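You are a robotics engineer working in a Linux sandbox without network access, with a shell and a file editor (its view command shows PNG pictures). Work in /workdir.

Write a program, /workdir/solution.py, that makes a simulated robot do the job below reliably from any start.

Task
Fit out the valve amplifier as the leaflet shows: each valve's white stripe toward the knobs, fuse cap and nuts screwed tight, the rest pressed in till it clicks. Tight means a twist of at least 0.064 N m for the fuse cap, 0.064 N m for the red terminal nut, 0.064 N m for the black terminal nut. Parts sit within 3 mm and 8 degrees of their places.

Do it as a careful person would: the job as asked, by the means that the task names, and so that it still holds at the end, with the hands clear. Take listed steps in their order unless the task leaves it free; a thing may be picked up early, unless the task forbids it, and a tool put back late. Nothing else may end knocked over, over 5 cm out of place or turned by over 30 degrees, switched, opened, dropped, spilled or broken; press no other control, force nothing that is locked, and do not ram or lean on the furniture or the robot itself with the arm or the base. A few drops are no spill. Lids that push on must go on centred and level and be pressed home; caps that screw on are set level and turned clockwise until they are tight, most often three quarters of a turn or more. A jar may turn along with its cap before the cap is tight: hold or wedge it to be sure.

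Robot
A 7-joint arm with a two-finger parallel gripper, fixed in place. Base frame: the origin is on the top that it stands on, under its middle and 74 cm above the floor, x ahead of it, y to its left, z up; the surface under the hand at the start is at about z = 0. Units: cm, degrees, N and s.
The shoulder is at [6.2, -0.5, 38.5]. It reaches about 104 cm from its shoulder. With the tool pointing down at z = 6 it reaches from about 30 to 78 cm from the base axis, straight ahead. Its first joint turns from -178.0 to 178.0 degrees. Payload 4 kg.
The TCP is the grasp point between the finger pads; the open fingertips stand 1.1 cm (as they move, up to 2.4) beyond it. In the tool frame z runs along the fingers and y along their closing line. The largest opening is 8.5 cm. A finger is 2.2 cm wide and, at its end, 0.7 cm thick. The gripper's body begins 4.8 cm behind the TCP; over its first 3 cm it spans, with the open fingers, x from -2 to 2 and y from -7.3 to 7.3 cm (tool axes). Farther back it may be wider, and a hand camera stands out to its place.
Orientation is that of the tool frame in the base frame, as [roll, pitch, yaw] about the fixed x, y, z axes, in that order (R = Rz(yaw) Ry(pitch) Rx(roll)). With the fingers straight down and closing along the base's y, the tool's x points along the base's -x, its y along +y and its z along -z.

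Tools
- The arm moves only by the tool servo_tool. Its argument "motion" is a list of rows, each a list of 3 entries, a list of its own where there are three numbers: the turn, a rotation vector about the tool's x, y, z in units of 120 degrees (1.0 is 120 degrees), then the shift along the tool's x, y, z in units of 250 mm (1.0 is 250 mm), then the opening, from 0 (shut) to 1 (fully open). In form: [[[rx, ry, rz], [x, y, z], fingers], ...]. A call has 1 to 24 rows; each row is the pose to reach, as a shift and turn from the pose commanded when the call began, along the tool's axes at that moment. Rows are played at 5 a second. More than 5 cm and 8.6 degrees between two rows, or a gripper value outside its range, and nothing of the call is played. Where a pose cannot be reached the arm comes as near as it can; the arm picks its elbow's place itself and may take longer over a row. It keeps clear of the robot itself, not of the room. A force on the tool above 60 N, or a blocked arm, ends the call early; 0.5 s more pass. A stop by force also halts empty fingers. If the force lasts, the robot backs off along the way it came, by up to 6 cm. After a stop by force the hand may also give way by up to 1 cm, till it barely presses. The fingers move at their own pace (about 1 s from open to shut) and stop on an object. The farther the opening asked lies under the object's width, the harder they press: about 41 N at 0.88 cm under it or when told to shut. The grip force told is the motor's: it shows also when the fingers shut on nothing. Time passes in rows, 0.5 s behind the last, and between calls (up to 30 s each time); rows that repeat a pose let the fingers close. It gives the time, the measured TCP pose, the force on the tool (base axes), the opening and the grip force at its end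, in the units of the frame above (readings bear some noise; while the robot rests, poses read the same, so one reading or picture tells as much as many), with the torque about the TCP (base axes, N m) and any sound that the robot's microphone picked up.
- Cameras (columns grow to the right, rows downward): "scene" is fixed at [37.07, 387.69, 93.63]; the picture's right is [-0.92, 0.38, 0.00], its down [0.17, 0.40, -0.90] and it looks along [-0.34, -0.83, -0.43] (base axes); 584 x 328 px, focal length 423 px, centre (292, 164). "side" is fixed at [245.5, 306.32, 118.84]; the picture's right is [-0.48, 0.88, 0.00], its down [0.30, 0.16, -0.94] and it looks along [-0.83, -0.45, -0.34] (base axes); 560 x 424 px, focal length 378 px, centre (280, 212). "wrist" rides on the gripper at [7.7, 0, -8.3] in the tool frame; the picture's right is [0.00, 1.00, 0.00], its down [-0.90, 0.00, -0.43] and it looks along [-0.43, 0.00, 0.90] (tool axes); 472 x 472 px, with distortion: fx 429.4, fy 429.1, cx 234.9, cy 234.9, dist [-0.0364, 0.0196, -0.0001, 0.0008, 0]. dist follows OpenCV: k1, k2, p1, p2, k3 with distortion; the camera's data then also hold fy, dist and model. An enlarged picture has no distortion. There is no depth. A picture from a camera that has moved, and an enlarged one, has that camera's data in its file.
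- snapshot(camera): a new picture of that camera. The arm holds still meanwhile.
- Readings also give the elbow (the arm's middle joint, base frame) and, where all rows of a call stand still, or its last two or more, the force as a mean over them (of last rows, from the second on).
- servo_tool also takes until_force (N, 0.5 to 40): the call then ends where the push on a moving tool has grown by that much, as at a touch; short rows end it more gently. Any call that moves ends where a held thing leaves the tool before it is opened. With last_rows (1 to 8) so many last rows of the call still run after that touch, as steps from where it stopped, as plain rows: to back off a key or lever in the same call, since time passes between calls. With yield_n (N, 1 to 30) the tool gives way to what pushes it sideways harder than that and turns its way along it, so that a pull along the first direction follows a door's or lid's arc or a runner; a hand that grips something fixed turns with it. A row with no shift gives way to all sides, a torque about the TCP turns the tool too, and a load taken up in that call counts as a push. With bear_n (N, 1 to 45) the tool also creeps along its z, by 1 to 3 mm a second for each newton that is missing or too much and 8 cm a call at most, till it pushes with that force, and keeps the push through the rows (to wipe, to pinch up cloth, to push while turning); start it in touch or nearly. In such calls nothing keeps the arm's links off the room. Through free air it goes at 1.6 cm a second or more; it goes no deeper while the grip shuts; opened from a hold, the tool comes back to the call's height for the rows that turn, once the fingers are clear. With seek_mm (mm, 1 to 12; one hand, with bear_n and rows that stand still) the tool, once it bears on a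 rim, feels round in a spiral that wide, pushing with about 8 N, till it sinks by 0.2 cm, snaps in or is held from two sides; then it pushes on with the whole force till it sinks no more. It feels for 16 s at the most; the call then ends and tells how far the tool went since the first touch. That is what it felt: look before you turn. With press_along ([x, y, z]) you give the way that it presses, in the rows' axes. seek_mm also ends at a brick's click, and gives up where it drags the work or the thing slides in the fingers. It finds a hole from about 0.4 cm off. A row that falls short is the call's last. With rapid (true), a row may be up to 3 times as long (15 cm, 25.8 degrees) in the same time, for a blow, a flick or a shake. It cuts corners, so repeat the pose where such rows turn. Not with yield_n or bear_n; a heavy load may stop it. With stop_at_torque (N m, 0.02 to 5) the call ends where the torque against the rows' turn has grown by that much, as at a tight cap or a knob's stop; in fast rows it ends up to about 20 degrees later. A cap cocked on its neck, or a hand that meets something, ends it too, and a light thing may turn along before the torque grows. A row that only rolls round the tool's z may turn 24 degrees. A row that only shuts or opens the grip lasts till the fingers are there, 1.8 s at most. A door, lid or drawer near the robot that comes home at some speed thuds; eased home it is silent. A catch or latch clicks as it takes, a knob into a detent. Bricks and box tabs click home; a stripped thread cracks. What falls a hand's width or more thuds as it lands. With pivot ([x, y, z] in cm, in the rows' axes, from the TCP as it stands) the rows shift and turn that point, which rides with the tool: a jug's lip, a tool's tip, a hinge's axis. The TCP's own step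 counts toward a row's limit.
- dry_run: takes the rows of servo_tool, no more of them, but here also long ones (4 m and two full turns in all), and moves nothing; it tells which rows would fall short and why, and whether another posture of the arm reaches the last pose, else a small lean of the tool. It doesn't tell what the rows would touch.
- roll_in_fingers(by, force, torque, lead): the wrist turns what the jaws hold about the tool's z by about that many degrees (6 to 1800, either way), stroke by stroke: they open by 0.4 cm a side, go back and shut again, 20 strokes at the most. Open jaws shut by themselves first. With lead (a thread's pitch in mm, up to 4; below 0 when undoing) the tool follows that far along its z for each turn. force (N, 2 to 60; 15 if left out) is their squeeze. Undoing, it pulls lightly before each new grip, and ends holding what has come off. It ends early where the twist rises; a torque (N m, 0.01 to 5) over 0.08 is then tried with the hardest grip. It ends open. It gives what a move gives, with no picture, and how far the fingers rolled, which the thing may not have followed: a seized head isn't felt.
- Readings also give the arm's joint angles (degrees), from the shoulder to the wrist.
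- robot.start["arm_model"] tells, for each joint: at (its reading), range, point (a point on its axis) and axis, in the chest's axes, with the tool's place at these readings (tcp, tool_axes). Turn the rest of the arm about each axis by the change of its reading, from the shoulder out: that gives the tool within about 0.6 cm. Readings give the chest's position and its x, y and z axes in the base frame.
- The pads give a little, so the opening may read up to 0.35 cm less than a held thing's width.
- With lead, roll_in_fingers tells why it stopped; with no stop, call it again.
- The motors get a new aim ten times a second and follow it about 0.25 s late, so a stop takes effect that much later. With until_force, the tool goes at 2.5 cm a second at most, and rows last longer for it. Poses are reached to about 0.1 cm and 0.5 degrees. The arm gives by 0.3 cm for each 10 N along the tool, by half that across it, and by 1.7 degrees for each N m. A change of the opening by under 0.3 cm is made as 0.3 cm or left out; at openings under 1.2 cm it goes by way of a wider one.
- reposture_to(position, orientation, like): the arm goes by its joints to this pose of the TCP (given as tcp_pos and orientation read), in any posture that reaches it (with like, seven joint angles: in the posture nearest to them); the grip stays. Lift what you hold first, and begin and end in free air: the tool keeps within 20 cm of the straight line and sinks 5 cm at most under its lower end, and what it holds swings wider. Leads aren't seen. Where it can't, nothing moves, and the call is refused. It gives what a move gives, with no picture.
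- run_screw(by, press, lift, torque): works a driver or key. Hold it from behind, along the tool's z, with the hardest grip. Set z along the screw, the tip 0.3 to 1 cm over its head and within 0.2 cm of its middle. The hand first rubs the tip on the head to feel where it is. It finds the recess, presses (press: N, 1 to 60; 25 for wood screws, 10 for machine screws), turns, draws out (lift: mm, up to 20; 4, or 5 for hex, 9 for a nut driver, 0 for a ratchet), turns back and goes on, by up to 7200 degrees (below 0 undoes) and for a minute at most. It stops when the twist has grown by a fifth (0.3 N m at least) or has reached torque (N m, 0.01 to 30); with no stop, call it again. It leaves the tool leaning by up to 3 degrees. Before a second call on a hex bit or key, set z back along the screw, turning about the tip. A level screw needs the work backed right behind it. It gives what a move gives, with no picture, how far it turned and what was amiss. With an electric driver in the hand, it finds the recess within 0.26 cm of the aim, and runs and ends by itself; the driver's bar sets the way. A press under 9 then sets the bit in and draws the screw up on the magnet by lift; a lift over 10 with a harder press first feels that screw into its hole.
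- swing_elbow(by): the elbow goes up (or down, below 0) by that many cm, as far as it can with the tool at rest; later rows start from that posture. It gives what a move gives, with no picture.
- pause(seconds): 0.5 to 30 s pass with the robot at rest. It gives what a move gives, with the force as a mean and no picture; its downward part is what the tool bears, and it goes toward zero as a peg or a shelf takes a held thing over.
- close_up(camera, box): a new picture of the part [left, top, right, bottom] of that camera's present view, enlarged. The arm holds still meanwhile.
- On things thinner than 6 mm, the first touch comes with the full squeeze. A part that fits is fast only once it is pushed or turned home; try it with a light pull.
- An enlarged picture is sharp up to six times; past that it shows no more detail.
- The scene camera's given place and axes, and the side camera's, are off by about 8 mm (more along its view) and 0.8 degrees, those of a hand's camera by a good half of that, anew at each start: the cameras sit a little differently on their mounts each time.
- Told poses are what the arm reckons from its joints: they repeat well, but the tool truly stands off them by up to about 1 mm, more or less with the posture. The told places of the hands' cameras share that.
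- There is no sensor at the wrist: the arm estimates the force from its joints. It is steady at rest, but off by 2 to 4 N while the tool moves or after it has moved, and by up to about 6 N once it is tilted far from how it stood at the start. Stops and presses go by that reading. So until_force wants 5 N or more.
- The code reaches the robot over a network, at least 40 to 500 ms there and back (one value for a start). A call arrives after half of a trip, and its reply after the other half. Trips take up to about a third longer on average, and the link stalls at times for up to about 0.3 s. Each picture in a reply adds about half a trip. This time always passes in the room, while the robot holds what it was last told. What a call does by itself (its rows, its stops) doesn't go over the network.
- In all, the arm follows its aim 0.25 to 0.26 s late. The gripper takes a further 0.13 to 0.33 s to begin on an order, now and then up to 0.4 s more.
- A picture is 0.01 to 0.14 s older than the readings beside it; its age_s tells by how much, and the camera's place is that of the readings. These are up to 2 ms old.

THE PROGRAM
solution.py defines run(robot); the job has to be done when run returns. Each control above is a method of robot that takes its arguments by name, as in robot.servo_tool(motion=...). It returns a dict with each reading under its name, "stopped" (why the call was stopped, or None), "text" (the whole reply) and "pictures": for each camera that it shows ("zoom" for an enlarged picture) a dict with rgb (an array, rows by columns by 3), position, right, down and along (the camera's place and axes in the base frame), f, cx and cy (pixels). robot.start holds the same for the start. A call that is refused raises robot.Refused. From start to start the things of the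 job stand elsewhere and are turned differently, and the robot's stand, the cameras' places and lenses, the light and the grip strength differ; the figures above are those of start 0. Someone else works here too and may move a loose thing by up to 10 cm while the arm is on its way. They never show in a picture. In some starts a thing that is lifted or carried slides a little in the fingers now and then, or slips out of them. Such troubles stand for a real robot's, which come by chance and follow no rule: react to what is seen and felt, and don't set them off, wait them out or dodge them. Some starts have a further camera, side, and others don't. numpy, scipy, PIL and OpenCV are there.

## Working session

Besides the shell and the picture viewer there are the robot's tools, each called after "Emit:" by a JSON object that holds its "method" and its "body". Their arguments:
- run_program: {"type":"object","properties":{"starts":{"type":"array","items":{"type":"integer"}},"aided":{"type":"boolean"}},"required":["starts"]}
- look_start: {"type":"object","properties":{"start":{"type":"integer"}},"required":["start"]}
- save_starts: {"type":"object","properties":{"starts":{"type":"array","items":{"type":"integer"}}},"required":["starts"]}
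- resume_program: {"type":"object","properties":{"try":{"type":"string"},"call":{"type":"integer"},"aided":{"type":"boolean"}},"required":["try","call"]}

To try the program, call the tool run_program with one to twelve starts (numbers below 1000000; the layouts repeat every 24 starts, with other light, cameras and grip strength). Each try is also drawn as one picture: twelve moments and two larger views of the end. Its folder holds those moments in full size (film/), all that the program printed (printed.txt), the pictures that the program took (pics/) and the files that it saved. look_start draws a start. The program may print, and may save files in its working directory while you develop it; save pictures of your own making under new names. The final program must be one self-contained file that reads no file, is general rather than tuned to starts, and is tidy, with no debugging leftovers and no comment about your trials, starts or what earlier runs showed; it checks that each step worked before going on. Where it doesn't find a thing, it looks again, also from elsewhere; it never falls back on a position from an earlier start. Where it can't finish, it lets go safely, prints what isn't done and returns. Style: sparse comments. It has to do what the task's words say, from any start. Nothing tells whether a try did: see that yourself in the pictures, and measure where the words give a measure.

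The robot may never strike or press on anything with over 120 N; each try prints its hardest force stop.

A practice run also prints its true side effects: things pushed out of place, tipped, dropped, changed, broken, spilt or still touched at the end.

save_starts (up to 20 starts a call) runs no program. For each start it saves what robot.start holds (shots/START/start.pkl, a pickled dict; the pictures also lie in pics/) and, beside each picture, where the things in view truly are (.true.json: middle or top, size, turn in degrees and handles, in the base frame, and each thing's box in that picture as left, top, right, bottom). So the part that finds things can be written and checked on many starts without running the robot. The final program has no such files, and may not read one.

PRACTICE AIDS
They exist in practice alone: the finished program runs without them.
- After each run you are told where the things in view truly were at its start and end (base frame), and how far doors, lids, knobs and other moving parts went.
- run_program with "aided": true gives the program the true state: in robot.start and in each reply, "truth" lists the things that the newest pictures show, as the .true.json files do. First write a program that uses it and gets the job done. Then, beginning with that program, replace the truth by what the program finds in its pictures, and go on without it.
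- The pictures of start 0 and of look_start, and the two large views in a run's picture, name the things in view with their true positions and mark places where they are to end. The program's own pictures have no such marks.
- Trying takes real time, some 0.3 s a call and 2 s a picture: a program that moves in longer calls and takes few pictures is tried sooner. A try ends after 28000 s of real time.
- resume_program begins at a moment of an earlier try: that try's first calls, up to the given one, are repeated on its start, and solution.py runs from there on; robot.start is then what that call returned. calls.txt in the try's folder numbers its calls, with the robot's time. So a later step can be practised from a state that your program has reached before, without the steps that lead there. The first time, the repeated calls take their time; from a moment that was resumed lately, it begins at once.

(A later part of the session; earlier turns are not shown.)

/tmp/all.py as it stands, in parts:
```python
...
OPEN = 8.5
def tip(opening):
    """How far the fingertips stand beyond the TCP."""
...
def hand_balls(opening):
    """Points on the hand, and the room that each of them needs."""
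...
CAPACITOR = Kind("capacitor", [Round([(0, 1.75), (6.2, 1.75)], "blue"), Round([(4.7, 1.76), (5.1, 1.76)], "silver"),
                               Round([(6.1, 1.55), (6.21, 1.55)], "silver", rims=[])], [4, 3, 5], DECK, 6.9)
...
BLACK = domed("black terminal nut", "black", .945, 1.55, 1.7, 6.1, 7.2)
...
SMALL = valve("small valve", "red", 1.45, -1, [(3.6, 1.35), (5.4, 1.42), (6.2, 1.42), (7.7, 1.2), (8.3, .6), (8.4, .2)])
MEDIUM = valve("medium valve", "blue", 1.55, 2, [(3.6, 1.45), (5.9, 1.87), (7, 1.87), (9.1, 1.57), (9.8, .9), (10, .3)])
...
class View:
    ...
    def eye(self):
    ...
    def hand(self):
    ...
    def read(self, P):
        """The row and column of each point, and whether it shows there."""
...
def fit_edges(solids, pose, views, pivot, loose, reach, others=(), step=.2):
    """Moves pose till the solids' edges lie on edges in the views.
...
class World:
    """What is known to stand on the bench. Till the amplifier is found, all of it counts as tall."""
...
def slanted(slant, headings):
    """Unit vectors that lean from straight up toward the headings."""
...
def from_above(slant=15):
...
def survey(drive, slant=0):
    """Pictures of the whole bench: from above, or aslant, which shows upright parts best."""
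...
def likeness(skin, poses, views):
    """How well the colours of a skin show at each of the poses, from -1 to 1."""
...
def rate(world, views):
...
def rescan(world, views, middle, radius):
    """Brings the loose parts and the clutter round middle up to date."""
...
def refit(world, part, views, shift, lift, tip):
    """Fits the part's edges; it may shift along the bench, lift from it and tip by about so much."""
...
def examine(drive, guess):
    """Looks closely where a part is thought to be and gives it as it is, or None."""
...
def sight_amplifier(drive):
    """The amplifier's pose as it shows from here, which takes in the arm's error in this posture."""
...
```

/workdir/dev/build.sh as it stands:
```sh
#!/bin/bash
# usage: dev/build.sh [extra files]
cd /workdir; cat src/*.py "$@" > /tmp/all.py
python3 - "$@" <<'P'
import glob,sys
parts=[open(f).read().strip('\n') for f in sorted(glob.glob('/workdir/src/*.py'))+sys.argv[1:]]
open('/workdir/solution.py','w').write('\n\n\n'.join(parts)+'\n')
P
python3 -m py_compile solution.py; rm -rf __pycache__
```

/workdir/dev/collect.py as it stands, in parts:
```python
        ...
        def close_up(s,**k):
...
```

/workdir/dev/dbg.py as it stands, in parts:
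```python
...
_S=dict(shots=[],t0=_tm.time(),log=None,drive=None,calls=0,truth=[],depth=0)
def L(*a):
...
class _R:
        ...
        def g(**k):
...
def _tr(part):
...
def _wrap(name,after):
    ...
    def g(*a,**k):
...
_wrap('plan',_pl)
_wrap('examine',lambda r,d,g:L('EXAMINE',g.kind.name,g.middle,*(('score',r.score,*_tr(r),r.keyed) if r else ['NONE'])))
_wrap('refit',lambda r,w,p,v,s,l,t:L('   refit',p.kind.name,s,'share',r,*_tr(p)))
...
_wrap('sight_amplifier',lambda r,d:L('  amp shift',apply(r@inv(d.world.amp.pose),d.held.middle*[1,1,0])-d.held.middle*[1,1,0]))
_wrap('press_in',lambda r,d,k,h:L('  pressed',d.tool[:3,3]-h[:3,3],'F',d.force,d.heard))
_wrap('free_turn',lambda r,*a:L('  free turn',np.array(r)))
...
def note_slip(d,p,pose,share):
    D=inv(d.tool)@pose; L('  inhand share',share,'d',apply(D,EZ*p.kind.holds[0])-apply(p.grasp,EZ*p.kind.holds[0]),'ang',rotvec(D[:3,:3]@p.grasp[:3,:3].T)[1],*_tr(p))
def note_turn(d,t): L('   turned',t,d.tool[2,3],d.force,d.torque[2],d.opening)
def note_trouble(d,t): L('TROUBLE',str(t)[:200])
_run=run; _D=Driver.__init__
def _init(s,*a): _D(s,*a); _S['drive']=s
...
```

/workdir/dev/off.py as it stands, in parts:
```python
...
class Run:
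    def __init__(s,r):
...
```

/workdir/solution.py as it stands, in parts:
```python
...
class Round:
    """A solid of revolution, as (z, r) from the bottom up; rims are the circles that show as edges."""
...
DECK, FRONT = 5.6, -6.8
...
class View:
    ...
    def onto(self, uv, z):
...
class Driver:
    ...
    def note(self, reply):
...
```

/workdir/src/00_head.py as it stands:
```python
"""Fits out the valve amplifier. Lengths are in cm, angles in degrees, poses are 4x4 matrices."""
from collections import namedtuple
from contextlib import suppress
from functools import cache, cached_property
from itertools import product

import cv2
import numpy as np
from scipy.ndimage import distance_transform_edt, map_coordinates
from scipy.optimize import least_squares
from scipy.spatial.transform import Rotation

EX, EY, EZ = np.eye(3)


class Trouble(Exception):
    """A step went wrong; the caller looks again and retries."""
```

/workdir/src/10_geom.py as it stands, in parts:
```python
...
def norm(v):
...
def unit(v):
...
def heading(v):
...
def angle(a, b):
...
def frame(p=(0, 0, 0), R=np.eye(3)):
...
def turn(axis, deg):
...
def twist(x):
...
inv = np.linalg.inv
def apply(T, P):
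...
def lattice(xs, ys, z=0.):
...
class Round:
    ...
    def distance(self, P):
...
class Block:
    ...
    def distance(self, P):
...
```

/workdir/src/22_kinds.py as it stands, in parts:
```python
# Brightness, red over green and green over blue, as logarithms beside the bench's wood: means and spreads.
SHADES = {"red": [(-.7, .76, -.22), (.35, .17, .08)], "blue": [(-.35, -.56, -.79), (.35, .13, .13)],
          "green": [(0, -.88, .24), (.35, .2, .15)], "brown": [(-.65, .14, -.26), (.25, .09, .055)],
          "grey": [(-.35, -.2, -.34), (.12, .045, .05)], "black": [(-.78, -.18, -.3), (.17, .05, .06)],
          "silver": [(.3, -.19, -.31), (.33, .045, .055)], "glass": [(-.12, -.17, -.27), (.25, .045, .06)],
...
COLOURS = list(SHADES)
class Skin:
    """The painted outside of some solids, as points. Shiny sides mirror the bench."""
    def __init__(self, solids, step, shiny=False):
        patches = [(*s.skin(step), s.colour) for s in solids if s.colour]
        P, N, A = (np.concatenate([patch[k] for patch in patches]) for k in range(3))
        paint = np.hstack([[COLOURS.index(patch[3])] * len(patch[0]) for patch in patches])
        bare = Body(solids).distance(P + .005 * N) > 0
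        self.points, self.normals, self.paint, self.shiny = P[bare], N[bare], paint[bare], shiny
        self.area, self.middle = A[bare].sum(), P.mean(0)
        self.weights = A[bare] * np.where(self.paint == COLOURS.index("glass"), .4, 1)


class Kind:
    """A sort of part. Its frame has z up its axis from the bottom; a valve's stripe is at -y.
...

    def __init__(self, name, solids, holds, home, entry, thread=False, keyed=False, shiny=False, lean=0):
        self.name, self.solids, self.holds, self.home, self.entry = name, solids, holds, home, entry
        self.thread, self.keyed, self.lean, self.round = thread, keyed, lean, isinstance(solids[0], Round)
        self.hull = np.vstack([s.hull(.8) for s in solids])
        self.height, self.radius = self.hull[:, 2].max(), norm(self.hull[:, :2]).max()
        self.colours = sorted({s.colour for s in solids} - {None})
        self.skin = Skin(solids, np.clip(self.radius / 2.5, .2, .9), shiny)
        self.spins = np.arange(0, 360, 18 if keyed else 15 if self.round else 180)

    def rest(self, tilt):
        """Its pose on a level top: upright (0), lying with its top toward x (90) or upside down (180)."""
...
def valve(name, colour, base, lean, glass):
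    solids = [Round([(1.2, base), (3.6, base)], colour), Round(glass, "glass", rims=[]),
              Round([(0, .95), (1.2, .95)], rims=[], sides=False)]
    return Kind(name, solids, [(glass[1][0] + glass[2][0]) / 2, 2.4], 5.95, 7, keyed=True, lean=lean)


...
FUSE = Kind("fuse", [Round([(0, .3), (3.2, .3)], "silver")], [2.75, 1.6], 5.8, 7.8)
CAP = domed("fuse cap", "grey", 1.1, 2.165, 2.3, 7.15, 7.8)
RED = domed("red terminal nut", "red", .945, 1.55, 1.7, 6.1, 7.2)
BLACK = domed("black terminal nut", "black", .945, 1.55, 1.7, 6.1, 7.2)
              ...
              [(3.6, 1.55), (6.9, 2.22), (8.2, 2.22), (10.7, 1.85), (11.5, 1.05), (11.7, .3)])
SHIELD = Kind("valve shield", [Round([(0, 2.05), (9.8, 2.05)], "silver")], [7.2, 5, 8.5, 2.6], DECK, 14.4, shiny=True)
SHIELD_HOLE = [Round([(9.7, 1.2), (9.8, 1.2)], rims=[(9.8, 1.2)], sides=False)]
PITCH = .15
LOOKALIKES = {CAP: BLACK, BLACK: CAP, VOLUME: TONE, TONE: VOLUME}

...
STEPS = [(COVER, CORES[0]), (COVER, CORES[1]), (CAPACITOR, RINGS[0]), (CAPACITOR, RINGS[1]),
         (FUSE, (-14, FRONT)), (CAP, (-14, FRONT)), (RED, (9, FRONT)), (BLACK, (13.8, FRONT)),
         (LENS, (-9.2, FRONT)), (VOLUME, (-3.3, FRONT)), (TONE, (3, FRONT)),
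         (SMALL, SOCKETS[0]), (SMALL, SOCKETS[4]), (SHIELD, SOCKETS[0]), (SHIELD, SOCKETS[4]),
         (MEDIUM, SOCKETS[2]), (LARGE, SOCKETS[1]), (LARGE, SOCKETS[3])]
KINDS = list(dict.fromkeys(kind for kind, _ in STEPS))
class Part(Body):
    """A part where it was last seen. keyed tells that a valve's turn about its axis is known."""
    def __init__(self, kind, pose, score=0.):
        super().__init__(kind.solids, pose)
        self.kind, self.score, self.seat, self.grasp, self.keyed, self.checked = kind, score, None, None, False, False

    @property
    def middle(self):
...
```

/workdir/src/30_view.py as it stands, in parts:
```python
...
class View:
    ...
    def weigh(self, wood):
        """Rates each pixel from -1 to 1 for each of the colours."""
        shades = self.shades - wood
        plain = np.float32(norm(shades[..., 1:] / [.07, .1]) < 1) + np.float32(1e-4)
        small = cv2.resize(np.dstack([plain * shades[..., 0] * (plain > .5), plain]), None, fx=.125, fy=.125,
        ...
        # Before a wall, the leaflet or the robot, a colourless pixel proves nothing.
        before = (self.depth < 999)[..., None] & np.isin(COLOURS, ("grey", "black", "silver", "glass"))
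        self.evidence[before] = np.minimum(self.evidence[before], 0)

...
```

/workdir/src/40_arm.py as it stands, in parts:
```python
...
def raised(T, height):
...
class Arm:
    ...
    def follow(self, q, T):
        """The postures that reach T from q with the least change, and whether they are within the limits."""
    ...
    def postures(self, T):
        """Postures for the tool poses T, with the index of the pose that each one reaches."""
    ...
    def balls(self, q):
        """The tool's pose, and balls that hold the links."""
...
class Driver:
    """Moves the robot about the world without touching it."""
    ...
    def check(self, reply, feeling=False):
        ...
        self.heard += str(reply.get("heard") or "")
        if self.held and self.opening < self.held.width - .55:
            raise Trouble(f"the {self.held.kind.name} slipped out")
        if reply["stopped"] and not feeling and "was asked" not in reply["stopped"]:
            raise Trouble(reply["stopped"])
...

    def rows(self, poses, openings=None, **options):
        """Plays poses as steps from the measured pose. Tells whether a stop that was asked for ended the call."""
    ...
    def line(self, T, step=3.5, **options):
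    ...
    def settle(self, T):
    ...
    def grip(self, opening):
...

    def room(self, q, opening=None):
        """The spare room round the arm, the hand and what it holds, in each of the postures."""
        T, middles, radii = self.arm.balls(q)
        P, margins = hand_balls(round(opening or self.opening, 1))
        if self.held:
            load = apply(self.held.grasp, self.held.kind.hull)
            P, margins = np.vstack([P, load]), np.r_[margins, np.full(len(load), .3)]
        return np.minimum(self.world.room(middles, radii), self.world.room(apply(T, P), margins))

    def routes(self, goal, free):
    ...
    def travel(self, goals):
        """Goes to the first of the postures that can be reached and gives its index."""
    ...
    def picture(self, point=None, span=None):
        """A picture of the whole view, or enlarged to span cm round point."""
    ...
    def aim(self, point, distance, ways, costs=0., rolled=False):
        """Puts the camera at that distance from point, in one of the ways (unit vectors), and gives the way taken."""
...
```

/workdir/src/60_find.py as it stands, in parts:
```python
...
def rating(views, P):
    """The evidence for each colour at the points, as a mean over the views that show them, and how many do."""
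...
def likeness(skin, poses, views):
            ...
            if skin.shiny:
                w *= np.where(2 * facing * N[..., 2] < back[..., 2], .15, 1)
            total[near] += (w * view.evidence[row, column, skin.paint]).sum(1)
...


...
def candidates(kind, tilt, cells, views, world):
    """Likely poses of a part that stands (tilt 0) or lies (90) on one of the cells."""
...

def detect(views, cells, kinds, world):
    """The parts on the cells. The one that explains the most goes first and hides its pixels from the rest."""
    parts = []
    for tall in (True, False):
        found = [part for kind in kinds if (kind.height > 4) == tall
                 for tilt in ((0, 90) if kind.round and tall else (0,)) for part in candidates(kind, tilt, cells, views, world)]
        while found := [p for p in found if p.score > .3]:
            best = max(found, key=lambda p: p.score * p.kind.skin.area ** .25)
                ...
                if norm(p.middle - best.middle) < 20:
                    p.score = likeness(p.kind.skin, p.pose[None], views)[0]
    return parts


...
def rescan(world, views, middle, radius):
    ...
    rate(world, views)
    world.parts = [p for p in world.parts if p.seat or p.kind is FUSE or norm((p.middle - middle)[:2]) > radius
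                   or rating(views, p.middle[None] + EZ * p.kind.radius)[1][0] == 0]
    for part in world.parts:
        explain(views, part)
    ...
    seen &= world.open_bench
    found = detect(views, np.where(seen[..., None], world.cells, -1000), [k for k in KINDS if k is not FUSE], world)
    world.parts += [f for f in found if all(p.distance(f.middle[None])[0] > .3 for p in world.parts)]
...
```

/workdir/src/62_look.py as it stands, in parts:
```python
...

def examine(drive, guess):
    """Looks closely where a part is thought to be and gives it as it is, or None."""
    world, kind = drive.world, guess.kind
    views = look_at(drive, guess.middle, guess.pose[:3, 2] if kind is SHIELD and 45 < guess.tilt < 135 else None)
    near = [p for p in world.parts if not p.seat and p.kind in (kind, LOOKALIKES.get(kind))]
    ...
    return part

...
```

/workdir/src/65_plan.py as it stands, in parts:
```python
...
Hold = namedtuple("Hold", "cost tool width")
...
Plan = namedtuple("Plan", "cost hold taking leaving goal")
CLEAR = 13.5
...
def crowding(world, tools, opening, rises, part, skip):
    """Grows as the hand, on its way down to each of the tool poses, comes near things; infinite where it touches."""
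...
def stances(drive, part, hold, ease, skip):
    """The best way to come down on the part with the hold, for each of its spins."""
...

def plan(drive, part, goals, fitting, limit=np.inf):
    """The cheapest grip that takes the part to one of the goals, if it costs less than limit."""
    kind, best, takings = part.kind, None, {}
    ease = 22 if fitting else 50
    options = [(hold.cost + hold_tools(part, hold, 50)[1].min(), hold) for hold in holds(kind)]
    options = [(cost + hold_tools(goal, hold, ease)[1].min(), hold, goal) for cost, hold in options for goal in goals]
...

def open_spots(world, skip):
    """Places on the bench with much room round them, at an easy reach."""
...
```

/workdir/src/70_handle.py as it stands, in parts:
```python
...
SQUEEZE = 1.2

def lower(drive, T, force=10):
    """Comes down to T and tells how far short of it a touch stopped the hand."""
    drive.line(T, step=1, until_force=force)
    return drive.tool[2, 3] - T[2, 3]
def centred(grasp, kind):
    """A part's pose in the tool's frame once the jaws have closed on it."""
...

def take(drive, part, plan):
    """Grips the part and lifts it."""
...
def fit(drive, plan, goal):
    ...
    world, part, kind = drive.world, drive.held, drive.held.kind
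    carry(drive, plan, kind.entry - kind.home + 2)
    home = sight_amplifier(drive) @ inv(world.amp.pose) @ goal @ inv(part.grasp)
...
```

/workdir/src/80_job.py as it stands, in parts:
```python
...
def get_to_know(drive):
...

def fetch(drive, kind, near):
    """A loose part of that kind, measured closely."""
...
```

```bash
cd /workdir; python3 - <<'E'
s=open('src/40_arm.py').read()
s=s.replace('''        if self.held and self.opening < self.held.width - .55:
            raise Trouble(f"the {self.held.kind.name} slipped out")
''','''        if self.held and self.opening < self.asked + .25 < self.held.width:
            lost, self.held = self.held.kind, None
            self.world.parts.append(Part(lost, frame(self.tool[:3, 3] * [1, 1, 0]), 2))
            raise Trouble(f"the {lost.name} slipped out")
''')
s=s.replace('''    def room(self, q, opening=None):
        """The spare room round the arm, the hand and what it holds, in each of the postures."""
        T, middles, radii = self.arm.balls(q)
        P, margins = hand_balls(round(opening or self.opening, 1))
        if self.held:
            load = apply(self.held.grasp, self.held.kind.hull)
            P, margins = np.vstack([P, load]), np.r_[margins, np.full(len(load), .3)]
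        return np.minimum(self.world.room(middles, radii), self.world.room(apply(T, P), margins))
''','''    def load(self, opening=None):
        """Points on the hand and on what it holds, and the room that they need."""
        P, margins = hand_balls(round(opening or self.opening, 1))
        held = apply(self.held.grasp, self.held.kind.hull) if self.held else P[:0]
        return np.vstack([P, held]), np.r_[margins, np.full(len(held), .3)]

    def room(self, q, opening=None):
        """The spare room round the arm, the hand and what it holds, in each of the postures."""
        T, middles, radii = self.arm.balls(q)
        P, margins = self.load(opening)
        return np.minimum(self.world.room(middles, radii), self.world.room(apply(T, P), margins))

    def rise(self, clear):
        """Goes straight up, as far as the arm can, till all that is on the hand is above the height clear."""
        q, height = self.q[None], 0
        for step in np.arange(1, clear - apply(self.tool, self.load()[0])[:, 2].min() + 1):
            q, good = self.arm.follow(q, raised(self.tool, step))
            if step > 2 and not (good[0] and self.world.room(*self.arm.balls(q)[1:])[0] > -.5):
                break
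            height = step
        if height:
            self.line(raised(self.tool, height))
''')
open('src/40_arm.py','w').write(s)

s=open('src/22_kinds.py').read()
s=s.replace('''1.1, 2.165, 2.3, 7.15, 7.8)''','''1.1, 2.165, 2.3, 7.15, 9)''').replace('1.55, 1.7, 6.1, 7.2)','1.55, 1.7, 6.25, 7.2)')
s=s.replace('''        self.kind, self.score, self.seat, self.grasp, self.keyed, self.checked = kind, score, None, None, False, False
''','''        self.kind, self.score, self.keyed, self.checked = kind, score, False, False
        self.seat = self.grasp = self.width = None
''')
open('src/22_kinds.py','w').write(s)

s=open('src/65_plan.py').read()
a=s.index('def open_spots')
s=s[:a]+'''def replan(drive, goals, fitting):
    """The cheapest way to one of the goals for the part that is held, as it now sits in the fingers."""
    part = drive.held
    hold = Hold(0, inv(part.grasp), part.width)
    plans = [Plan(stance.cost, hold, None, stance, goal) for goal in goals
             for stance in stances(drive, goal, hold, 22 if fitting else 50, None)[:1 if fitting and part.kind.keyed else None]]
    best = min(plans, key=lambda way: way.cost, default=None)
    return best if best and best.cost < np.inf else None


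def open_spots(world, skip):
    """Places on the bench with much room round them, at an easy reach and well inside its edge."""
    cells = apply(world.amp.pose, lattice(np.arange(-52, 36, 2), np.arange(-26, 32, 2)).reshape(-1, 3)) * [1, 1, 0]
    room = np.minimum(world.distance(cells + EZ, 9, skip, floor=False), world.clutter.distance(cells + EZ) + 1)
    worth = room + world.distance(cells + 12 * EZ, 20, skip, floor=False) / 4 - np.abs(norm(cells - 6 * EX) - 45) / 8
    spots = []
    for k in np.argsort(-worth):
        if len(spots) < 3 and room[k] > 4 and all(norm(cells[k] - spot) > 8 for spot in spots):
            spots.append(cells[k])
    return spots


def lying_at(world, part, spots):
    """Ways for the part to lie at the spots, with its top toward where the hand has room to lean."""
    ways, found = slanted(55, np.arange(0, 360, 30)), []
    for spot in spots[:2]:
        room = world.distance(spot + ways[:, None] * np.arange(8, 33, 4)[:, None], 12, part, floor=False).min(1)
        room -= np.abs(norm((spot + 30 * ways - 6 * EX)[:, :2]) - 55) / 10
        found += [Part(part.kind, frame(spot) @ turn(EZ, heading(way)) @ part.kind.rest(90))
                  for way in ways[np.argsort(-room)[:2]]]
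    return found


def detour(drive, part):
    """A way to set the part down in the open, upright if it can be."""
    spots = open_spots(drive.world, part)
    upright = plan(drive, part, [Part(part.kind, frame(spot)) for spot in spots], False)
    lying = lying_at(drive.world, part, spots) if part.tilt > 45 else []
    return plan(drive, part, lying, False, upright.cost - 7 if upright else np.inf) or upright
'''
open('src/65_plan.py','w').write(s)

s=open('src/70_handle.py').read()
a=s.index('def take(')
s=s[:a]+'''def take(drive, part, way):
    """Grips the part and lifts it."""
    world, kind, stance = drive.world, part.kind, way.taking
    drive.grip(stance.opening)
    drive.travel([stance.posture])
    fingers = apply(stance.tool, hand_balls(round(stance.opening, 1))[0])
    gap = min(apply(part.pose, kind.hull)[:, 2].max() + .8 - fingers[:, 2].min(), stance.rise)
    if lower(drive, raised(stance.tool, gap)) > .5:
        raise Trouble("something is in the way")
    before, view = part.pose, drive.picture(part.middle, kind.height + 5)
    rate(world, [view])
    if refit(world, part, [view], .2, .03, .01) < .25 or likeness(kind.skin, part.pose[None], [view])[0] < -.2:
        part.pose = before
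        raise Trouble(f"the {kind.name} has moved")
    tool = part.pose @ inv(before) @ stance.tool
    drive.settle(raised(tool, gap))
    if lower(drive, tool) > .4:
        raise Trouble("something is in the way")
    drive.settle(tool)
    drive.grip(max(way.hold.width - SQUEEZE, 0))
    if not max(way.hold.width - .5, .3) < drive.opening < way.hold.width + .25:
        raise Trouble(f"the grip on the {kind.name} failed")
    part.grasp, part.width, drive.held = centred(inv(drive.tool) @ part.pose, kind), way.hold.width, part
    world.parts.remove(part)
    drive.line(raised(drive.tool, stance.rise))


def has_slid(drive):
    """Sees how the part sits in the fingers, and takes note if that has changed."""
    part = drive.held
    part.pose = drive.tool @ part.grasp
    view = drive.picture(part.middle, part.kind.height + 5)
    pivot = drive.tool @ frame(EZ * (tip(drive.opening) - 1))

    def fitted(x, z, degrees):
        seed = pivot @ twist([x, 0, z, 0, degrees, 0]) @ inv(pivot) @ part.pose
        return fit_edges(part.solids, seed, [view], pivot, [.3, .01, .3, .01, 4, .01], .4, step=.12)

    pose, share = fitted(0, 0, 0)
    if share < .55:
        shifts = (0, -.6, .6, -1.2, 1.2)
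        tries = [fitted(*seed) for seed in product(shifts, shifts, (0, -12, 12))]
        pose, share = max([(pose, share + .1)] + tries, key=lambda t: t[1])
    note_slip(drive, part, pose, share)
    slid = share > .4 and (norm((pose - part.pose)[:3, 3]) > .33 or angle(pose[:3, 2], part.pose[:3, 2]) > 3)
    if slid:
        part.pose, part.grasp = pose, inv(drive.tool) @ pose
    return slid


def carry(drive, way, height, fitting):
    """Brings what is held to that height over its goal. Gives the way, which is a new one if the part slid."""
    for _ in range(4):
        drive.travel([way.leaving.posture])
        if lower(drive, raised(way.leaving.tool, min(height, way.leaving.rise))) > .5:
            raise Trouble("something is in the way")
        if not has_slid(drive):
            return way
        drive.rise(CLEAR)
        if not (way := replan(drive, [way.goal], fitting)):
            break
    raise Trouble("the part slid in the fingers")


def target(drive, way):
    """The tool's pose that puts the held part exactly at its goal."""
    kind, planned = drive.held.kind, way.leaving.tool
    spins = way.goal.pose @ turn(EZ, kind.spins)
    tools = spins @ inv(drive.held.grasp)
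    if kind.round and not (kind.keyed and way.goal.seat):
        spins = way.goal.pose @ turn(EZ, np.arange(0, 360, .5))
        tools = spins @ inv(drive.held.grasp)
    elif kind.keyed:
        return tools[0]
    return tools[(tools[:, :3, :3] * planned[:3, :3]).sum((1, 2)).argmax()]


def let_go(drive, opening):
    part, drive.held = drive.held, None
    part.pose, part.score = drive.tool @ part.grasp, 2
    drive.world.parts.append(part)
    drive.grip(opening)


def set_down(drive, way):
    way = carry(drive, way, 3, False)
    tool = target(drive, way)
    drive.settle(raised(tool, 1))
    if lower(drive, raised(tool, -1.5), 6, .4) > 2.2:
        raise Trouble("it didn't come to rest on the bench")
    let_go(drive, way.leaving.opening)
    drive.line(raised(drive.tool, way.leaving.rise))


def down_by(drive, depth):
    return raised(drive.tool, -depth)


def feel_in(drive, kind, home, slack):
    """Brings the part down into its seat, to within slack of home, which is the tool's pose with the part fitted."""
    drive.settle(raised(home, kind.entry - kind.home + .5))
    if lower(drive, raised(home, -.1 * (kind is not FUSE)), 7, .5) > slack:
        drive.rows([drive.tool] * 3, bear_n=10, seek_mm=5, press_along=(-drive.tool[2, :3]).tolist())
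    if drive.tool[2, 3] - home[2, 3] > slack:
        raise Trouble(f"the {kind.name} doesn't go in")


def press(drive):
    """Presses down, harder and harder, till it clicks."""
    if "snap" not in drive.heard:
        drive.line(down_by(drive, 2), step=.25, until_force=35)
    if "snap" not in drive.heard:
        drive.rows([drive.tool] * 8, bear_n=45, press_along=(-drive.tool[2, :3]).tolist())
    return "snap" in drive.heard


def free_turn(drive, axis, opening, drop):
    """How far the hand can turn about the upright axis, clockwise and the other way."""
    reach, turns = [], np.arange(4, 89, 4)
    for way in (-1, 1):
        tools = axis @ turn(EZ, way * turns) @ inv(axis) @ drive.tool
        clear = np.min([crowding(drive.world, raised(tools, -drop), w, [0, drop], None, None) < np.inf
                        for w in (drive.held.width, opening)], 0)
        q, done = drive.q[None], 0
        for degrees, tool, free in zip(turns, tools, clear):
            q, good = drive.arm.follow(q, raised(tool, -drop / 2))
            if not (free and good[0] and drive.world.room(*drive.arm.balls(q)[1:])[0] > 0):
                break
            done = degrees
        reach.append(done)
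    return reach


def arc(drive, axis, degrees, drop=0.):
    count = int(abs(degrees) / 8.2) + 1
    share = np.r_[np.arange(1, count + 1), count] / count
    return raised(axis @ turn(EZ, degrees * share) @ inv(axis) @ drive.tool, -drop * share)


def twist_about(drive, axis):
    return drive.torque[2] + np.cross((drive.tool - axis)[:3, 3] / 100, drive.force)[2]


def screw_on(drive, kind, home):
    """Sets the part on its thread and turns it clockwise, stroke by stroke, till the fingers slip on it."""
    axis, width = frame((home @ drive.held.grasp)[:3, 3]), drive.held.width
    forward, back = free_turn(drive, axis, width + .7, drive.tool[2, 3] - home[2, 3])
    stroke = forward + back
    if stroke < 16:
        raise Trouble("no room to turn")
    drive.rows(arc(drive, axis, back))
    start = axis @ turn(EZ, back) @ inv(axis) @ home
    feel_in(drive, kind, start, THREAD + .3)
    turned = tight = 0
    while turned < THREAD / PITCH * 360 + 1000:
        height = max(THREAD - PITCH * turned / 360, 0)
        if turned:
            drive.rows(arc(drive, axis, stroke))
            drive.line(raised(start, height))
            drive.grip(width - SQUEEZE)
        drive.rows(arc(drive, axis, -stroke, min(PITCH * stroke / 360, height) + .1))
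        loaded = twist_about(drive, axis)
        drive.grip(width + .7)
        turned, tight = turned + stroke, tight + 1 if loaded - twist_about(drive, axis) > .12 else 0
        note_turn(drive, turned, loaded, twist_about(drive, axis))
    return tight > 1


def fit(drive, way):
    """Puts what is held into its seat."""
    world, part, kind = drive.world, drive.held, drive.held.kind
    way = carry(drive, way, kind.entry - kind.home + 2, True)
    home = sight_amplifier(drive) @ inv(world.amp.pose) @ target(drive, way)
    drive.heard = ""
    if kind.thread:
        done = screw_on(drive, kind, home)
    else:
        feel_in(drive, kind, home, .55)
        done = kind is FUSE or press(drive)
    let_go(drive, min(way.leaving.opening, part.width + (.7 if kind.thread else 1.2)))
    drive.line(raised(drive.tool, way.leaving.rise))
    note_fit(drive, part, way, done)
    part.seat, part.pose = way.goal.seat, way.goal.pose
'''
s=s.replace('''def lower(drive, T, force=10):
    """Comes down to T and tells how far short of it a touch stopped the hand."""
    drive.line(T, step=1, until_force=force)''','''def lower(drive, T, force=10, step=1.):
    """Comes down to T and tells how far short of it a touch stopped the hand."""
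    drive.line(T, step, until_force=force)''')
open('src/70_handle.py','w').write(s)
s=open('src/22_kinds.py').read()
s=s.replace('PITCH = .15\n','PITCH, THREAD = .15, .45\n')
open('src/22_kinds.py','w').write(s)

s=open('src/80_job.py').read()
a=s.index('def fetch(')
s=s[:a]+'''def fetch(drive, kind):
    """A loose part of that kind, measured closely. Looks round where it was and then everywhere, if need be."""
    world, near, surveyed = drive.world, None, False
    for _ in range(7):
        loose = [p for p in world.parts if p.kind in (kind, LOOKALIKES.get(kind)) and not p.seat
                 and (p.kind is kind or not p.checked)]
        guess = max(loose, key=lambda p: p.score + 2 * (p.kind is kind), default=None)
        if near is not None:
            drive.aim(near * [1, 1, 0], 40, *from_above())
            rescan(world, [drive.picture()], near, 16)
            near = None
        elif guess:
            if part := examine(drive, guess, kind):
                return part
            near = guess.middle
        elif not surveyed:
            rescan(world, survey(drive) + survey(drive, 45), np.zeros(3), 200)
            surveyed = True
    raise Missing(f"no {kind.name} is in sight")


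def advance(drive, kind, place):
    """Takes a part to its seat, or nearer to it."""
    part, way = fetch(drive, kind), None
    seat = Part(kind, drive.world.amp.pose @ frame((*place, kind.home)))
    seat.seat = place
    if part.keyed or not kind.keyed:
        way = plan(drive, part, [seat], True, 20 if part.tilt < 45 else 7)
    if not (way := way or detour(drive, part)):
        raise Trouble(f"no way to grip the {kind.name}")
    take(drive, part, way)
    (fit if way.goal is seat else set_down)(drive, way)


def recover(drive):
    """Gets the hand empty and into free air."""
    world, part = drive.world, drive.held
    with suppress(Trouble):
        if part:
            drive.rise(CLEAR)
            has_slid(drive)
            spots = open_spots(world, None)
            upright = [Part(part.kind, frame(spot)) for spot in spots]
            if way := replan(drive, upright, False) or replan(drive, lying_at(world, part, spots), False):
                set_down(drive, way)
    if drive.held:
        with suppress(Trouble):
            lower(drive, down_by(drive, apply(drive.tool, drive.load()[0])[:, 2].min() + .5), 6)
    with suppress(Trouble):
        if drive.held:
            let_go(drive, min(part.width + 1.2, OPEN))
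        elif drive.opening > drive.asked + .2:
            drive.grip(min(drive.opening + 1.2, OPEN))
        drive.rise(CLEAR)


def steps_left(world):
    return [(kind, place) for kind, place in STEPS if not any(p.kind is kind and p.seat == place for p in world.parts)]


def work(drive):
    tries = 0
    while (steps := steps_left(drive.world)) and tries < 10:
        try:
            advance(drive, *steps[0])
        except Missing:
            raise
        except Trouble as trouble:
            note_trouble(drive, trouble)
            recover(drive)
        tries = tries + 1 if steps_left(drive.world) == steps else 0


def run(robot):
    drive = Driver(robot, World())
    try:
        get_to_know(drive)
        work(drive)
    except Trouble as trouble:
        print(f"Stopped: {trouble}.")
    recover(drive)
    if steps := steps_left(drive.world):
        print("Not done:", ", ".join(kind.name for kind, _ in steps))
'''
open('src/80_job.py','w').write(s)
s=open('src/00_head.py').read()
s+='''

class Missing(Trouble):
    """A thing is nowhere to be seen."""
'''
open('src/00_head.py','w').write(s)
E
```

```text
(no output)
```

```bash
cd /workdir; python3 - <<'E'
s=open('src/70_handle.py').read()
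a=s.index('def target('); b=s.index('def let_go')
s=s[:a]+'''def target(drive, way):
    """The tool's pose, nearest to the planned one, that puts the held part exactly at its goal."""
    kind = drive.held.kind
    spins = [0] if kind.keyed and way.goal.seat else np.arange(0, 360, .5) if kind.round else kind.spins
    tools = way.goal.pose @ turn(EZ, spins) @ inv(drive.held.grasp)
    return tools[(tools[:, :3, :3] * way.leaving.tool[:3, :3]).sum((1, 2)).argmax()]


'''+s[b:]
s=s.replace('def carry(drive, way, height, fitting)','def carry(drive, way, height)').replace('[way.goal], fitting)','[way.goal])').replace('carry(drive, way, 3, False)','carry(drive, way, 3)').replace('kind.home + 2, True)','kind.home + 2)')
open('src/70_handle.py','w').write(s)
s=open('src/65_plan.py').read()
s=s.replace('def plan(drive, part, goals, fitting, limit=np.inf):','def plan(drive, part, goals, limit=np.inf):')
s=s.replace('''    ease = 22 if fitting else 50
''','''    fitting = any(goal.seat for goal in goals)
    ease = 22 if fitting else 50
''')
s=s.replace('def replan(drive, goals, fitting):','def replan(drive, goals):').replace('''22 if fitting else 50, None)[:1 if fitting and part.kind.keyed else None]]''','''22 if goal.seat else 50, None)[:1 if goal.seat and part.kind.keyed else None]]''')
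s=s.replace('for spot in spots], False)','for spot in spots])').replace('lying, False, upright','lying, upright')
open('src/65_plan.py','w').write(s)
s=open('src/80_job.py').read()
s=s.replace('[seat], True, 20','[seat], 20').replace('upright, False)','upright)').replace('spots), False)','spots))')
open('src/80_job.py','w').write(s)

s=open('src/22_kinds.py').read()
s=s.replace('''    def __init__(self, name, solids, holds, home, entry, thread=False, keyed=False, shiny=False, lean=0):''','''    def __init__(self, name, solids, holds, home, entry, thread=False, keyed=False, shiny=False, lean=0, paint=None):''')
s=s.replace('''        self.colours = sorted({s.colour for s in solids} - {None})
        self.skin = Skin(solids, np.clip(self.radius / 2.5, .2, .9), shiny)''','''        self.colours = sorted({s.colour for s in paint or solids} - {None})
        self.skin = Skin(paint or solids, np.clip(self.radius / 3, .2, .9), shiny)''')
s=s.replace('''    return Kind(name, solids, [(glass[1][0] + glass[2][0]) / 2, 2.4], 5.95, 7, keyed=True, lean=lean)''','''    (top, _), widest = glass[-1], glass[1][1]
    inside = [Round([(4.6, .45 * widest), (.55 * top + 2.7, .45 * widest)], "glass"),
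              Round([(top - .7, .65 * widest), (top - .2, .5 * widest)], "silver")]
    return Kind(name, solids, [(glass[1][0] + glass[2][0]) / 2, 2.4], 5.95, 7, keyed=True, lean=lean, paint=solids[:1] + inside)''')
s=s.replace('''SHIELD = Kind("valve shield", [Round([(0, 2.05), (9.8, 2.05)], "silver")], [7.2, 5, 8.5, 2.6], DECK, 14.4, shiny=True)
SHIELD_HOLE = [Round([(9.7, 1.2), (9.8, 1.2)], rims=[(9.8, 1.2)], sides=False)]''','''CAN = [Round([(0, 2.05), (9.8, 2.05)], "silver"), Round([(9.7, 1.2), (9.81, 1.2)], "black", [(9.81, 1.2)], sides=False)]
SHIELD = Kind("valve shield", CAN[:1], [7.2, 5, 8.5, 2.6], DECK, 14.4, shiny=True, paint=CAN)''')
s=s.replace('''A[bare] * np.where(self.paint == COLOURS.index("glass"), .4, 1)''','A[bare]')
open('src/22_kinds.py','w').write(s)
s=open('src/62_look.py').read()
s=s.replace('SHIELD_HOLE','CAN[1:]')
s=s.replace('''def examine(drive, guess):
    """Looks closely where a part is thought to be and gives it as it is, or None."""
    world, kind = drive.world, guess.kind
''','''def examine(drive, guess, kind):
    """Looks closely where a part of that kind is thought to be and gives it as it is, or None."""
    world = drive.world
''')
open('src/62_look.py','w').write(s)
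s=open('src/60_find.py').read()
s=s.replace('back[..., 2], .15, 1)','back[..., 2], .03, 1)')
s=s.replace('''def detect(views, cells, kinds, world):
    """The parts on the cells. The one that explains the most goes first and hides its pixels from the rest."""
    parts = []
    for tall in (True, False):
        found = [part for kind in kinds if (kind.height > 4) == tall
                 for tilt in ((0, 90) if kind.round and tall else (0,)) for part in candidates(kind, tilt, cells, views, world)]
''','''def detect(views, cells, kinds, world, known):
    """The parts on the cells. The one that explains the most goes first and hides its pixels from the rest."""
    parts = []
    for tall in (True, False):
        found = [part for kind in kinds if (kind.height > 4) == tall
                 for tilt in ((0, 90) if kind.round and tall else (0,)) for part in candidates(kind, tilt, cells, views, world)]
        found += [p for p in known if (p.kind.height > 4) == tall]
        for p in found:
            p.score = likeness(p.kind.skin, p.pose[None], views)[0] + .2 * (p in known)
''')
s=s.replace('''p.score = likeness(p.kind.skin, p.pose[None], views)[0]
    return parts''','''p.score = likeness(p.kind.skin, p.pose[None], views)[0] + .2 * (p in known)
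    return parts''')
s=s.replace('''    world.parts = [p for p in world.parts if p.seat or p.kind is FUSE or norm((p.middle - middle)[:2]) > radius
                   or rating(views, p.middle[None] + EZ * p.kind.radius)[1][0] == 0]
''','''    known = [p for p in world.parts if not p.seat and p.kind is not FUSE and norm((p.middle - middle)[:2]) < radius
             and rating(views, p.middle[None] + EZ * p.kind.radius)[1][0]]
    world.parts = [p for p in world.parts if p not in known]
''').replace('is not FUSE], world)','is not FUSE], world, known)')
open('src/60_find.py','w').write(s)

s=open('dev/dbg.py').read()
s=s.replace("_wrap('examine',lambda r,d,g:L('EXAMINE',g.kind.name","_wrap('examine',lambda r,d,g,k:L('EXAMINE',k.name")
s=s.replace("_wrap('press_in',lambda r,d,k,h:L('  pressed',d.tool[:3,3]-h[:3,3],'F',d.force,d.heard))","_wrap('feel_in',lambda r,d,k,h,s:L('  felt in',d.tool[:3,3]-h[:3,3],'F',d.force,d.heard))\n_wrap('replan',lambda r,d,g:L(' replan',r and r.cost))")
s=s.replace("def note_turn(d,t): L('   turned',t,d.tool[2,3],d.force,d.torque[2],d.opening)",'''def note_turn(d,t,a,b):
    tr=[]
    if _S['truth']:
        x=_S['R'].r.close_up(camera='wrist',box=[0,0,472,472]).get('truth') or []; tr=[(u['centre'][2],u['yaw'],u['tilt']) for u in x if u['name']==d.held.kind.name]
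    L('   turned',t,d.tool[2,3],'tq',a,b,a-b,*tr)
def note_fit(d,p,way,done):
    d.picture(p.middle,p.kind.height+6); g=Part(p.kind,way.goal.pose); L('FITTED',p.kind.name,done,'dz',p.pose[2,3]-g.pose[2,3],*_tr(g))''')
a=s.index('_run=run')
s=s[:a]+'''import os as _os,glob as _gl,io as _io,zlib as _zl
class _P(_pk.Pickler):
    def persistent_id(s,o):
        if isinstance(o,Kind): return ('K',o.name)
        if isinstance(o,_R): return ('R',)
        if type(o) in (Part,Body,World,Clutter,Round,Block,Arm,View,Driver) : return None
        if isinstance(o,type) and o.__name__ in globals() and globals()[o.__name__] is o: return ('T',o.__name__)
class _U(_pk.Unpickler):
    def persistent_load(s,p): return [k for k in KINDS if k.name==p[1]][0] if p[0]=='K' else _S['R'] if p[0]=='R' else globals()[p[1]]
class _Late(BaseException): pass
_adv=advance
def advance(d,kind,place):
    if _tm.time()-_S['t0']>globals().get('LIMIT',2100): raise _Late()
    b=_io.BytesIO(); _P(b).dump(d); open('ck%04d'%_S['calls'],'wb').write(_zl.compress(b.getvalue(),1)); L('STEP',kind.name,place)
    return _adv(d,kind,place)
_run=run; _D=Driver.__init__
def _init(s,robot,world):
    if globals().get('RESUME'):
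        r,c=RESUME; d=_U(_io.BytesIO(_zl.decompress(open(_gl.glob('/workdir/runs/%s/ck%04d'%(r,c))[0],'rb').read()))).load()
        s.__dict__.update(d.__dict__); s.note(robot.start); _S['calls']=c
        for p in s.world.parts: p.solids=p.kind.solids
        globals()['get_to_know']=lambda d:None
    else: _D(s,robot,world)
    _S['drive']=s
Driver.__init__=_init
def run(robot):
    _S['R']=_R(robot)
    try: _run(_S['R'])
    except (Exception,_Late): L(_tb.format_exc()); print(_tb.format_exc()[-200:])
    finally:
        d=_S['drive']; L('END'); _pk.dump(dict(shots=_S['shots'],mount=d.mount,amp=d.world.amp and d.world.amp.pose,wood=d.world.wood,leaflet=d.world.leaflet and d.world.leaflet.pose,holder=d.world.holder and d.world.holder.pose,start={k:v for k,v in robot.start.items() if k!='pictures'}),open('data.pkl','wb'))
'''
open('dev/dbg.py','w').write(s)
E
export OMP_NUM_THREADS=1 OPENBLAS_NUM_THREADS=1; dev/build.sh dev/dbg.py; python3 -m pyflakes solution.py 2>&1 | head; cat > /tmp/t1.py <<'E'
exec(open('/workdir/dev/off.py').read())
R=Run('021')
for ks in ((1981,1982),(1992,1993),(1432,1433),(55,56),(621,622),(2711,2712),(1977,1978),(1423,1424)):
    w=R.world(ks[0]); V=[R.view(k) for k in ks]; c=V[0].onto(V[0].middle,3)
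    w.parts=[p for p in w.parts if p.seat]; t=time.time()
    rescan(w,V,c,5); print([(p.kind.name,round(p.tilt),round(float(p.score),2)) for p in w.parts if not p.seat],round(time.time()-t,1))
E
python3 /tmp/t1.py
```

```text
python3.13: No module named pyflakes
[] 0.6
[] 0.6
[] 0.6
[('capacitor', 0, 0.51), ('small knob', 0, 0.45)] 0.7
[('black terminal nut', 0, 0.43)] 0.6
[] 0.7
[('valve shield', 90, 0.83)] 1.0
[('valve shield', 90, 0.7), ('small valve', 91, 0.56)] 0.9
```

```bash
cd /workdir; export OMP_NUM_THREADS=1 OPENBLAS_NUM_THREADS=1; cat > /tmp/t1.py <<'E'
exec(open('/workdir/dev/off.py').read())
R=Run('021')
def norm_shades(v,wood):
    shades = v.shades - wood
    plain = np.float32(norm(shades[..., 1:] / [.07, .1]) < 1) + np.float32(1e-4)
    small = cv2.resize(np.dstack([plain * shades[..., 0] * (plain > .5), plain]), None, fx=.125, fy=.125, interpolation=cv2.INTER_AREA)
    small = cv2.GaussianBlur(small, (0, 0), 3 * v.f / v.eye[2] / 8)
    shades[..., 0] -= cv2.resize(small[..., 0] / small[..., 1], v.rgb.shape[1::-1]); return shades
print(R.d['wood'])
for ks,kind,pos in (((1981,1982),SHIELD,(47.5,31.74)),((1992,1993),SHIELD,(47.5,17.7)),((1432,1433),SMALL,(50.25,26.18)),((55,56),CAPACITOR,(17.63,-31.4)),((621,622),BLACK,(14.79,-51.1)),((2711,2712),MEDIUM,(40.47,41.82))):
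    for k in ks:
        w=R.world(k); v=R.view(k); w.parts=[]; rate(w,[v]); S=norm_shades(v,w.wood); T=frame((*pos,0)); sk=kind.skin
        W=apply(T,sk.points); f=(sk.normals*unit(v.eye-W)).sum(1); r,c,sh=v.read(W)
        for p in set(sk.paint):
            for up in (1,0):
                m=(sk.paint==p)&(f>.4)&sh&((sk.normals[:,2]>.7)==up)
                if m.sum()>2: print(k,kind.name,COLOURS[p],'up' if up else 'side',np.median(S[r[m],c[m]],0),np.median(v.rgb[r[m],c[m]],0),'ev %.2f'%v.evidence[r[m],c[m],p].mean())
E
python3 /tmp/t1.py
```

```text
[4.75 0.26 0.41]
1981 valve shield black up [-2.01 -0.13 -0.35] [11.  9.  8.] ev -1.00
1981 valve shield silver up [ 0.01 -0.18 -0.33] [122. 113. 104.] ev 1.00
1982 valve shield black up [-0.92 -0.12 -0.27] [51. 44. 35.] ev 0.48
1982 valve shield silver up [ 0.17 -0.2  -0.34] [151. 143. 132.] ev 1.00
1982 valve shield silver side [-0.   -0.03 -0.09] [151. 119.  83.] ev -0.93
1992 valve shield black up [-1.99 -0.14 -0.36] [15. 12. 11.] ev -1.00
1992 valve shield silver up [ 0.12 -0.18 -0.32] [163. 150. 134.] ev 1.00
1993 valve shield black up [-1.   -0.11 -0.22] [39. 33. 24.] ev -0.06
1993 valve shield silver up [ 0.26 -0.22 -0.35] [134. 129. 121.] ev 0.60
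1993 valve shield silver side [ 0.01 -0.04 -0.1 ] [127. 100.  71.] ev -0.88
1432 small valve red up [-0.52  0.16 -0.27] [127.  77.  65.] ev -0.32
1432 small valve silver up [ 0.01 -0.2  -0.3 ] [134. 125. 112.] ev 1.00
1432 small valve glass up [ 0.01 -0.2  -0.29] [134. 127. 112.] ev 0.87
1433 small valve red up [-0.44  0.12 -0.27] [102.  69.  59.] ev -0.49
1433 small valve red side [-1.07  0.83 -0.11] [112.   32.   22.5] ev 0.54
1433 small valve silver up [ 0.05 -0.18 -0.28] [135. 124. 109.] ev 0.59
1433 small valve silver side [ 0.09 -0.21 -0.33] [132.  126.5 116. ] ev 0.99
1433 small valve glass up [ 0.27 -0.23 -0.35] [157. 154. 145.] ev 0.43
1433 small valve glass side [-0.39 -0.15 -0.28] [85.  75.5 66.5] ev 1.00
55 capacitor silver up [ 0.12 -0.19 -0.33] [123. 114. 106.] ev 0.48
56 capacitor blue side [-0.97 -0.33 -0.68] [31. 35. 49.] ev 0.54
56 capacitor silver up [ 0.4  -0.22 -0.38] [158.  153.  146.5] ev 0.43
56 capacitor silver side [-0.3  -0.16 -0.38] [93. 84. 80.] ev 0.17
621 black terminal nut black up [-0.91 -0.17 -0.36] [34.5 30.5 29. ] ev 0.74
622 black terminal nut black up [-0.97 -0.19 -0.36] [27. 25. 23.] ev 0.86
622 black terminal nut black side [-1.32 -0.01 -0.11] [22.5 16.  11. ] ev -0.83
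2711 medium valve blue up [-0.14 -0.14 -0.25] [127. 113.  96.] ev -1.00
2711 medium valve silver up [-0.09 -0.2  -0.29] [125.  118.5 105.5] ev 1.00
2711 medium valve silver side [-0.18 -0.1  -0.21] [134.  113.   89.5] ev 0.21
2711 medium valve glass up [-0.13 -0.19 -0.29] [124. 116. 101.] ev 1.00
2712 medium valve blue up [-0.58 -0.18 -0.43] [77. 71. 74.] ev -0.58
2712 medium valve blue side [-0.72 -0.45 -0.79] [49.5 62.  94. ] ev 1.00
2712 medium valve silver up [ 0.02 -0.21 -0.29] [141.  133.  116.5] ev 0.91
2712 medium valve silver side [ 0.02 -0.22 -0.32] [138.  132.5 120.5] ev 0.95
2712 medium valve glass up [-0.12 -0.22 -0.35] [115. 112. 104.] ev 0.82
2712 medium valve glass side [-0.6  -0.14 -0.27] [80.  70.5 60.5] ev 0.86
```

```bash
cd /workdir; python3 - <<'E'
s=open('src/22_kinds.py').read()
s=s.replace('''          "wood":''','''          "dark": [(-1.5, -.13, -.3), (.5, .07, .08)], "wood":''')
s=s.replace('''(9.81, 1.2)], "black"''','''(9.81, 1.2)], "dark"''')
s=s.replace('''    inside = [Round([(4.6''','''    inside = [Round([(3.6, base), (3.7, base)]), Round([(4.6''')
s=s.replace('"black": [(-.78, -.18, -.3), (.17, .05, .06)]','"black": [(-.85, -.16, -.28), (.22, .06, .07)]').replace('"blue": [(-.35, -.56, -.79), (.35, .13, .13)]','"blue": [(-.45, -.52, -.77), (.4, .14, .13)]')
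open('src/22_kinds.py','w').write(s)
s=open('src/30_view.py').read()
s=s.replace('("grey", "black", "silver", "glass")','("grey", "black", "silver", "glass", "dark")')
open('src/30_view.py','w').write(s)
E
export OMP_NUM_THREADS=1 OPENBLAS_NUM_THREADS=1; dev/build.sh dev/dbg.py; cat > /tmp/t1.py <<'E'
exec(open('/workdir/dev/off.py').read())
R=Run('021')
for ks in ((1981,1982),(1992,1993),(1432,1433),(55,56),(621,622),(2711,2712),(1977,1978),(1423,1424)):
    w=R.world(ks[0]); V=[R.view(k) for k in ks]; c=V[0].onto(V[0].middle,3)
    w.parts=[p for p in w.parts if p.seat]; t=time.time()
    rescan(w,V,c,5); print([(p.kind.name,round(p.tilt),round(float(p.score),2)) for p in w.parts if not p.seat],round(time.time()-t,1))
E
python3 /tmp/t1.py
```

```text
[('valve shield', 0, 0.64)] 0.7
[('valve shield', 0, 0.58)] 0.7
[('small valve', 0, 0.7)] 0.7
[('capacitor', 0, 0.6), ('small knob', 0, 0.45)] 0.7
[('black terminal nut', 0, 0.54)] 0.6
[('medium valve', 0, 0.75)] 0.6
[('valve shield', 90, 0.83)] 1.1
[('valve shield', 90, 0.7), ('small valve', 91, 0.78)] 1.0
```

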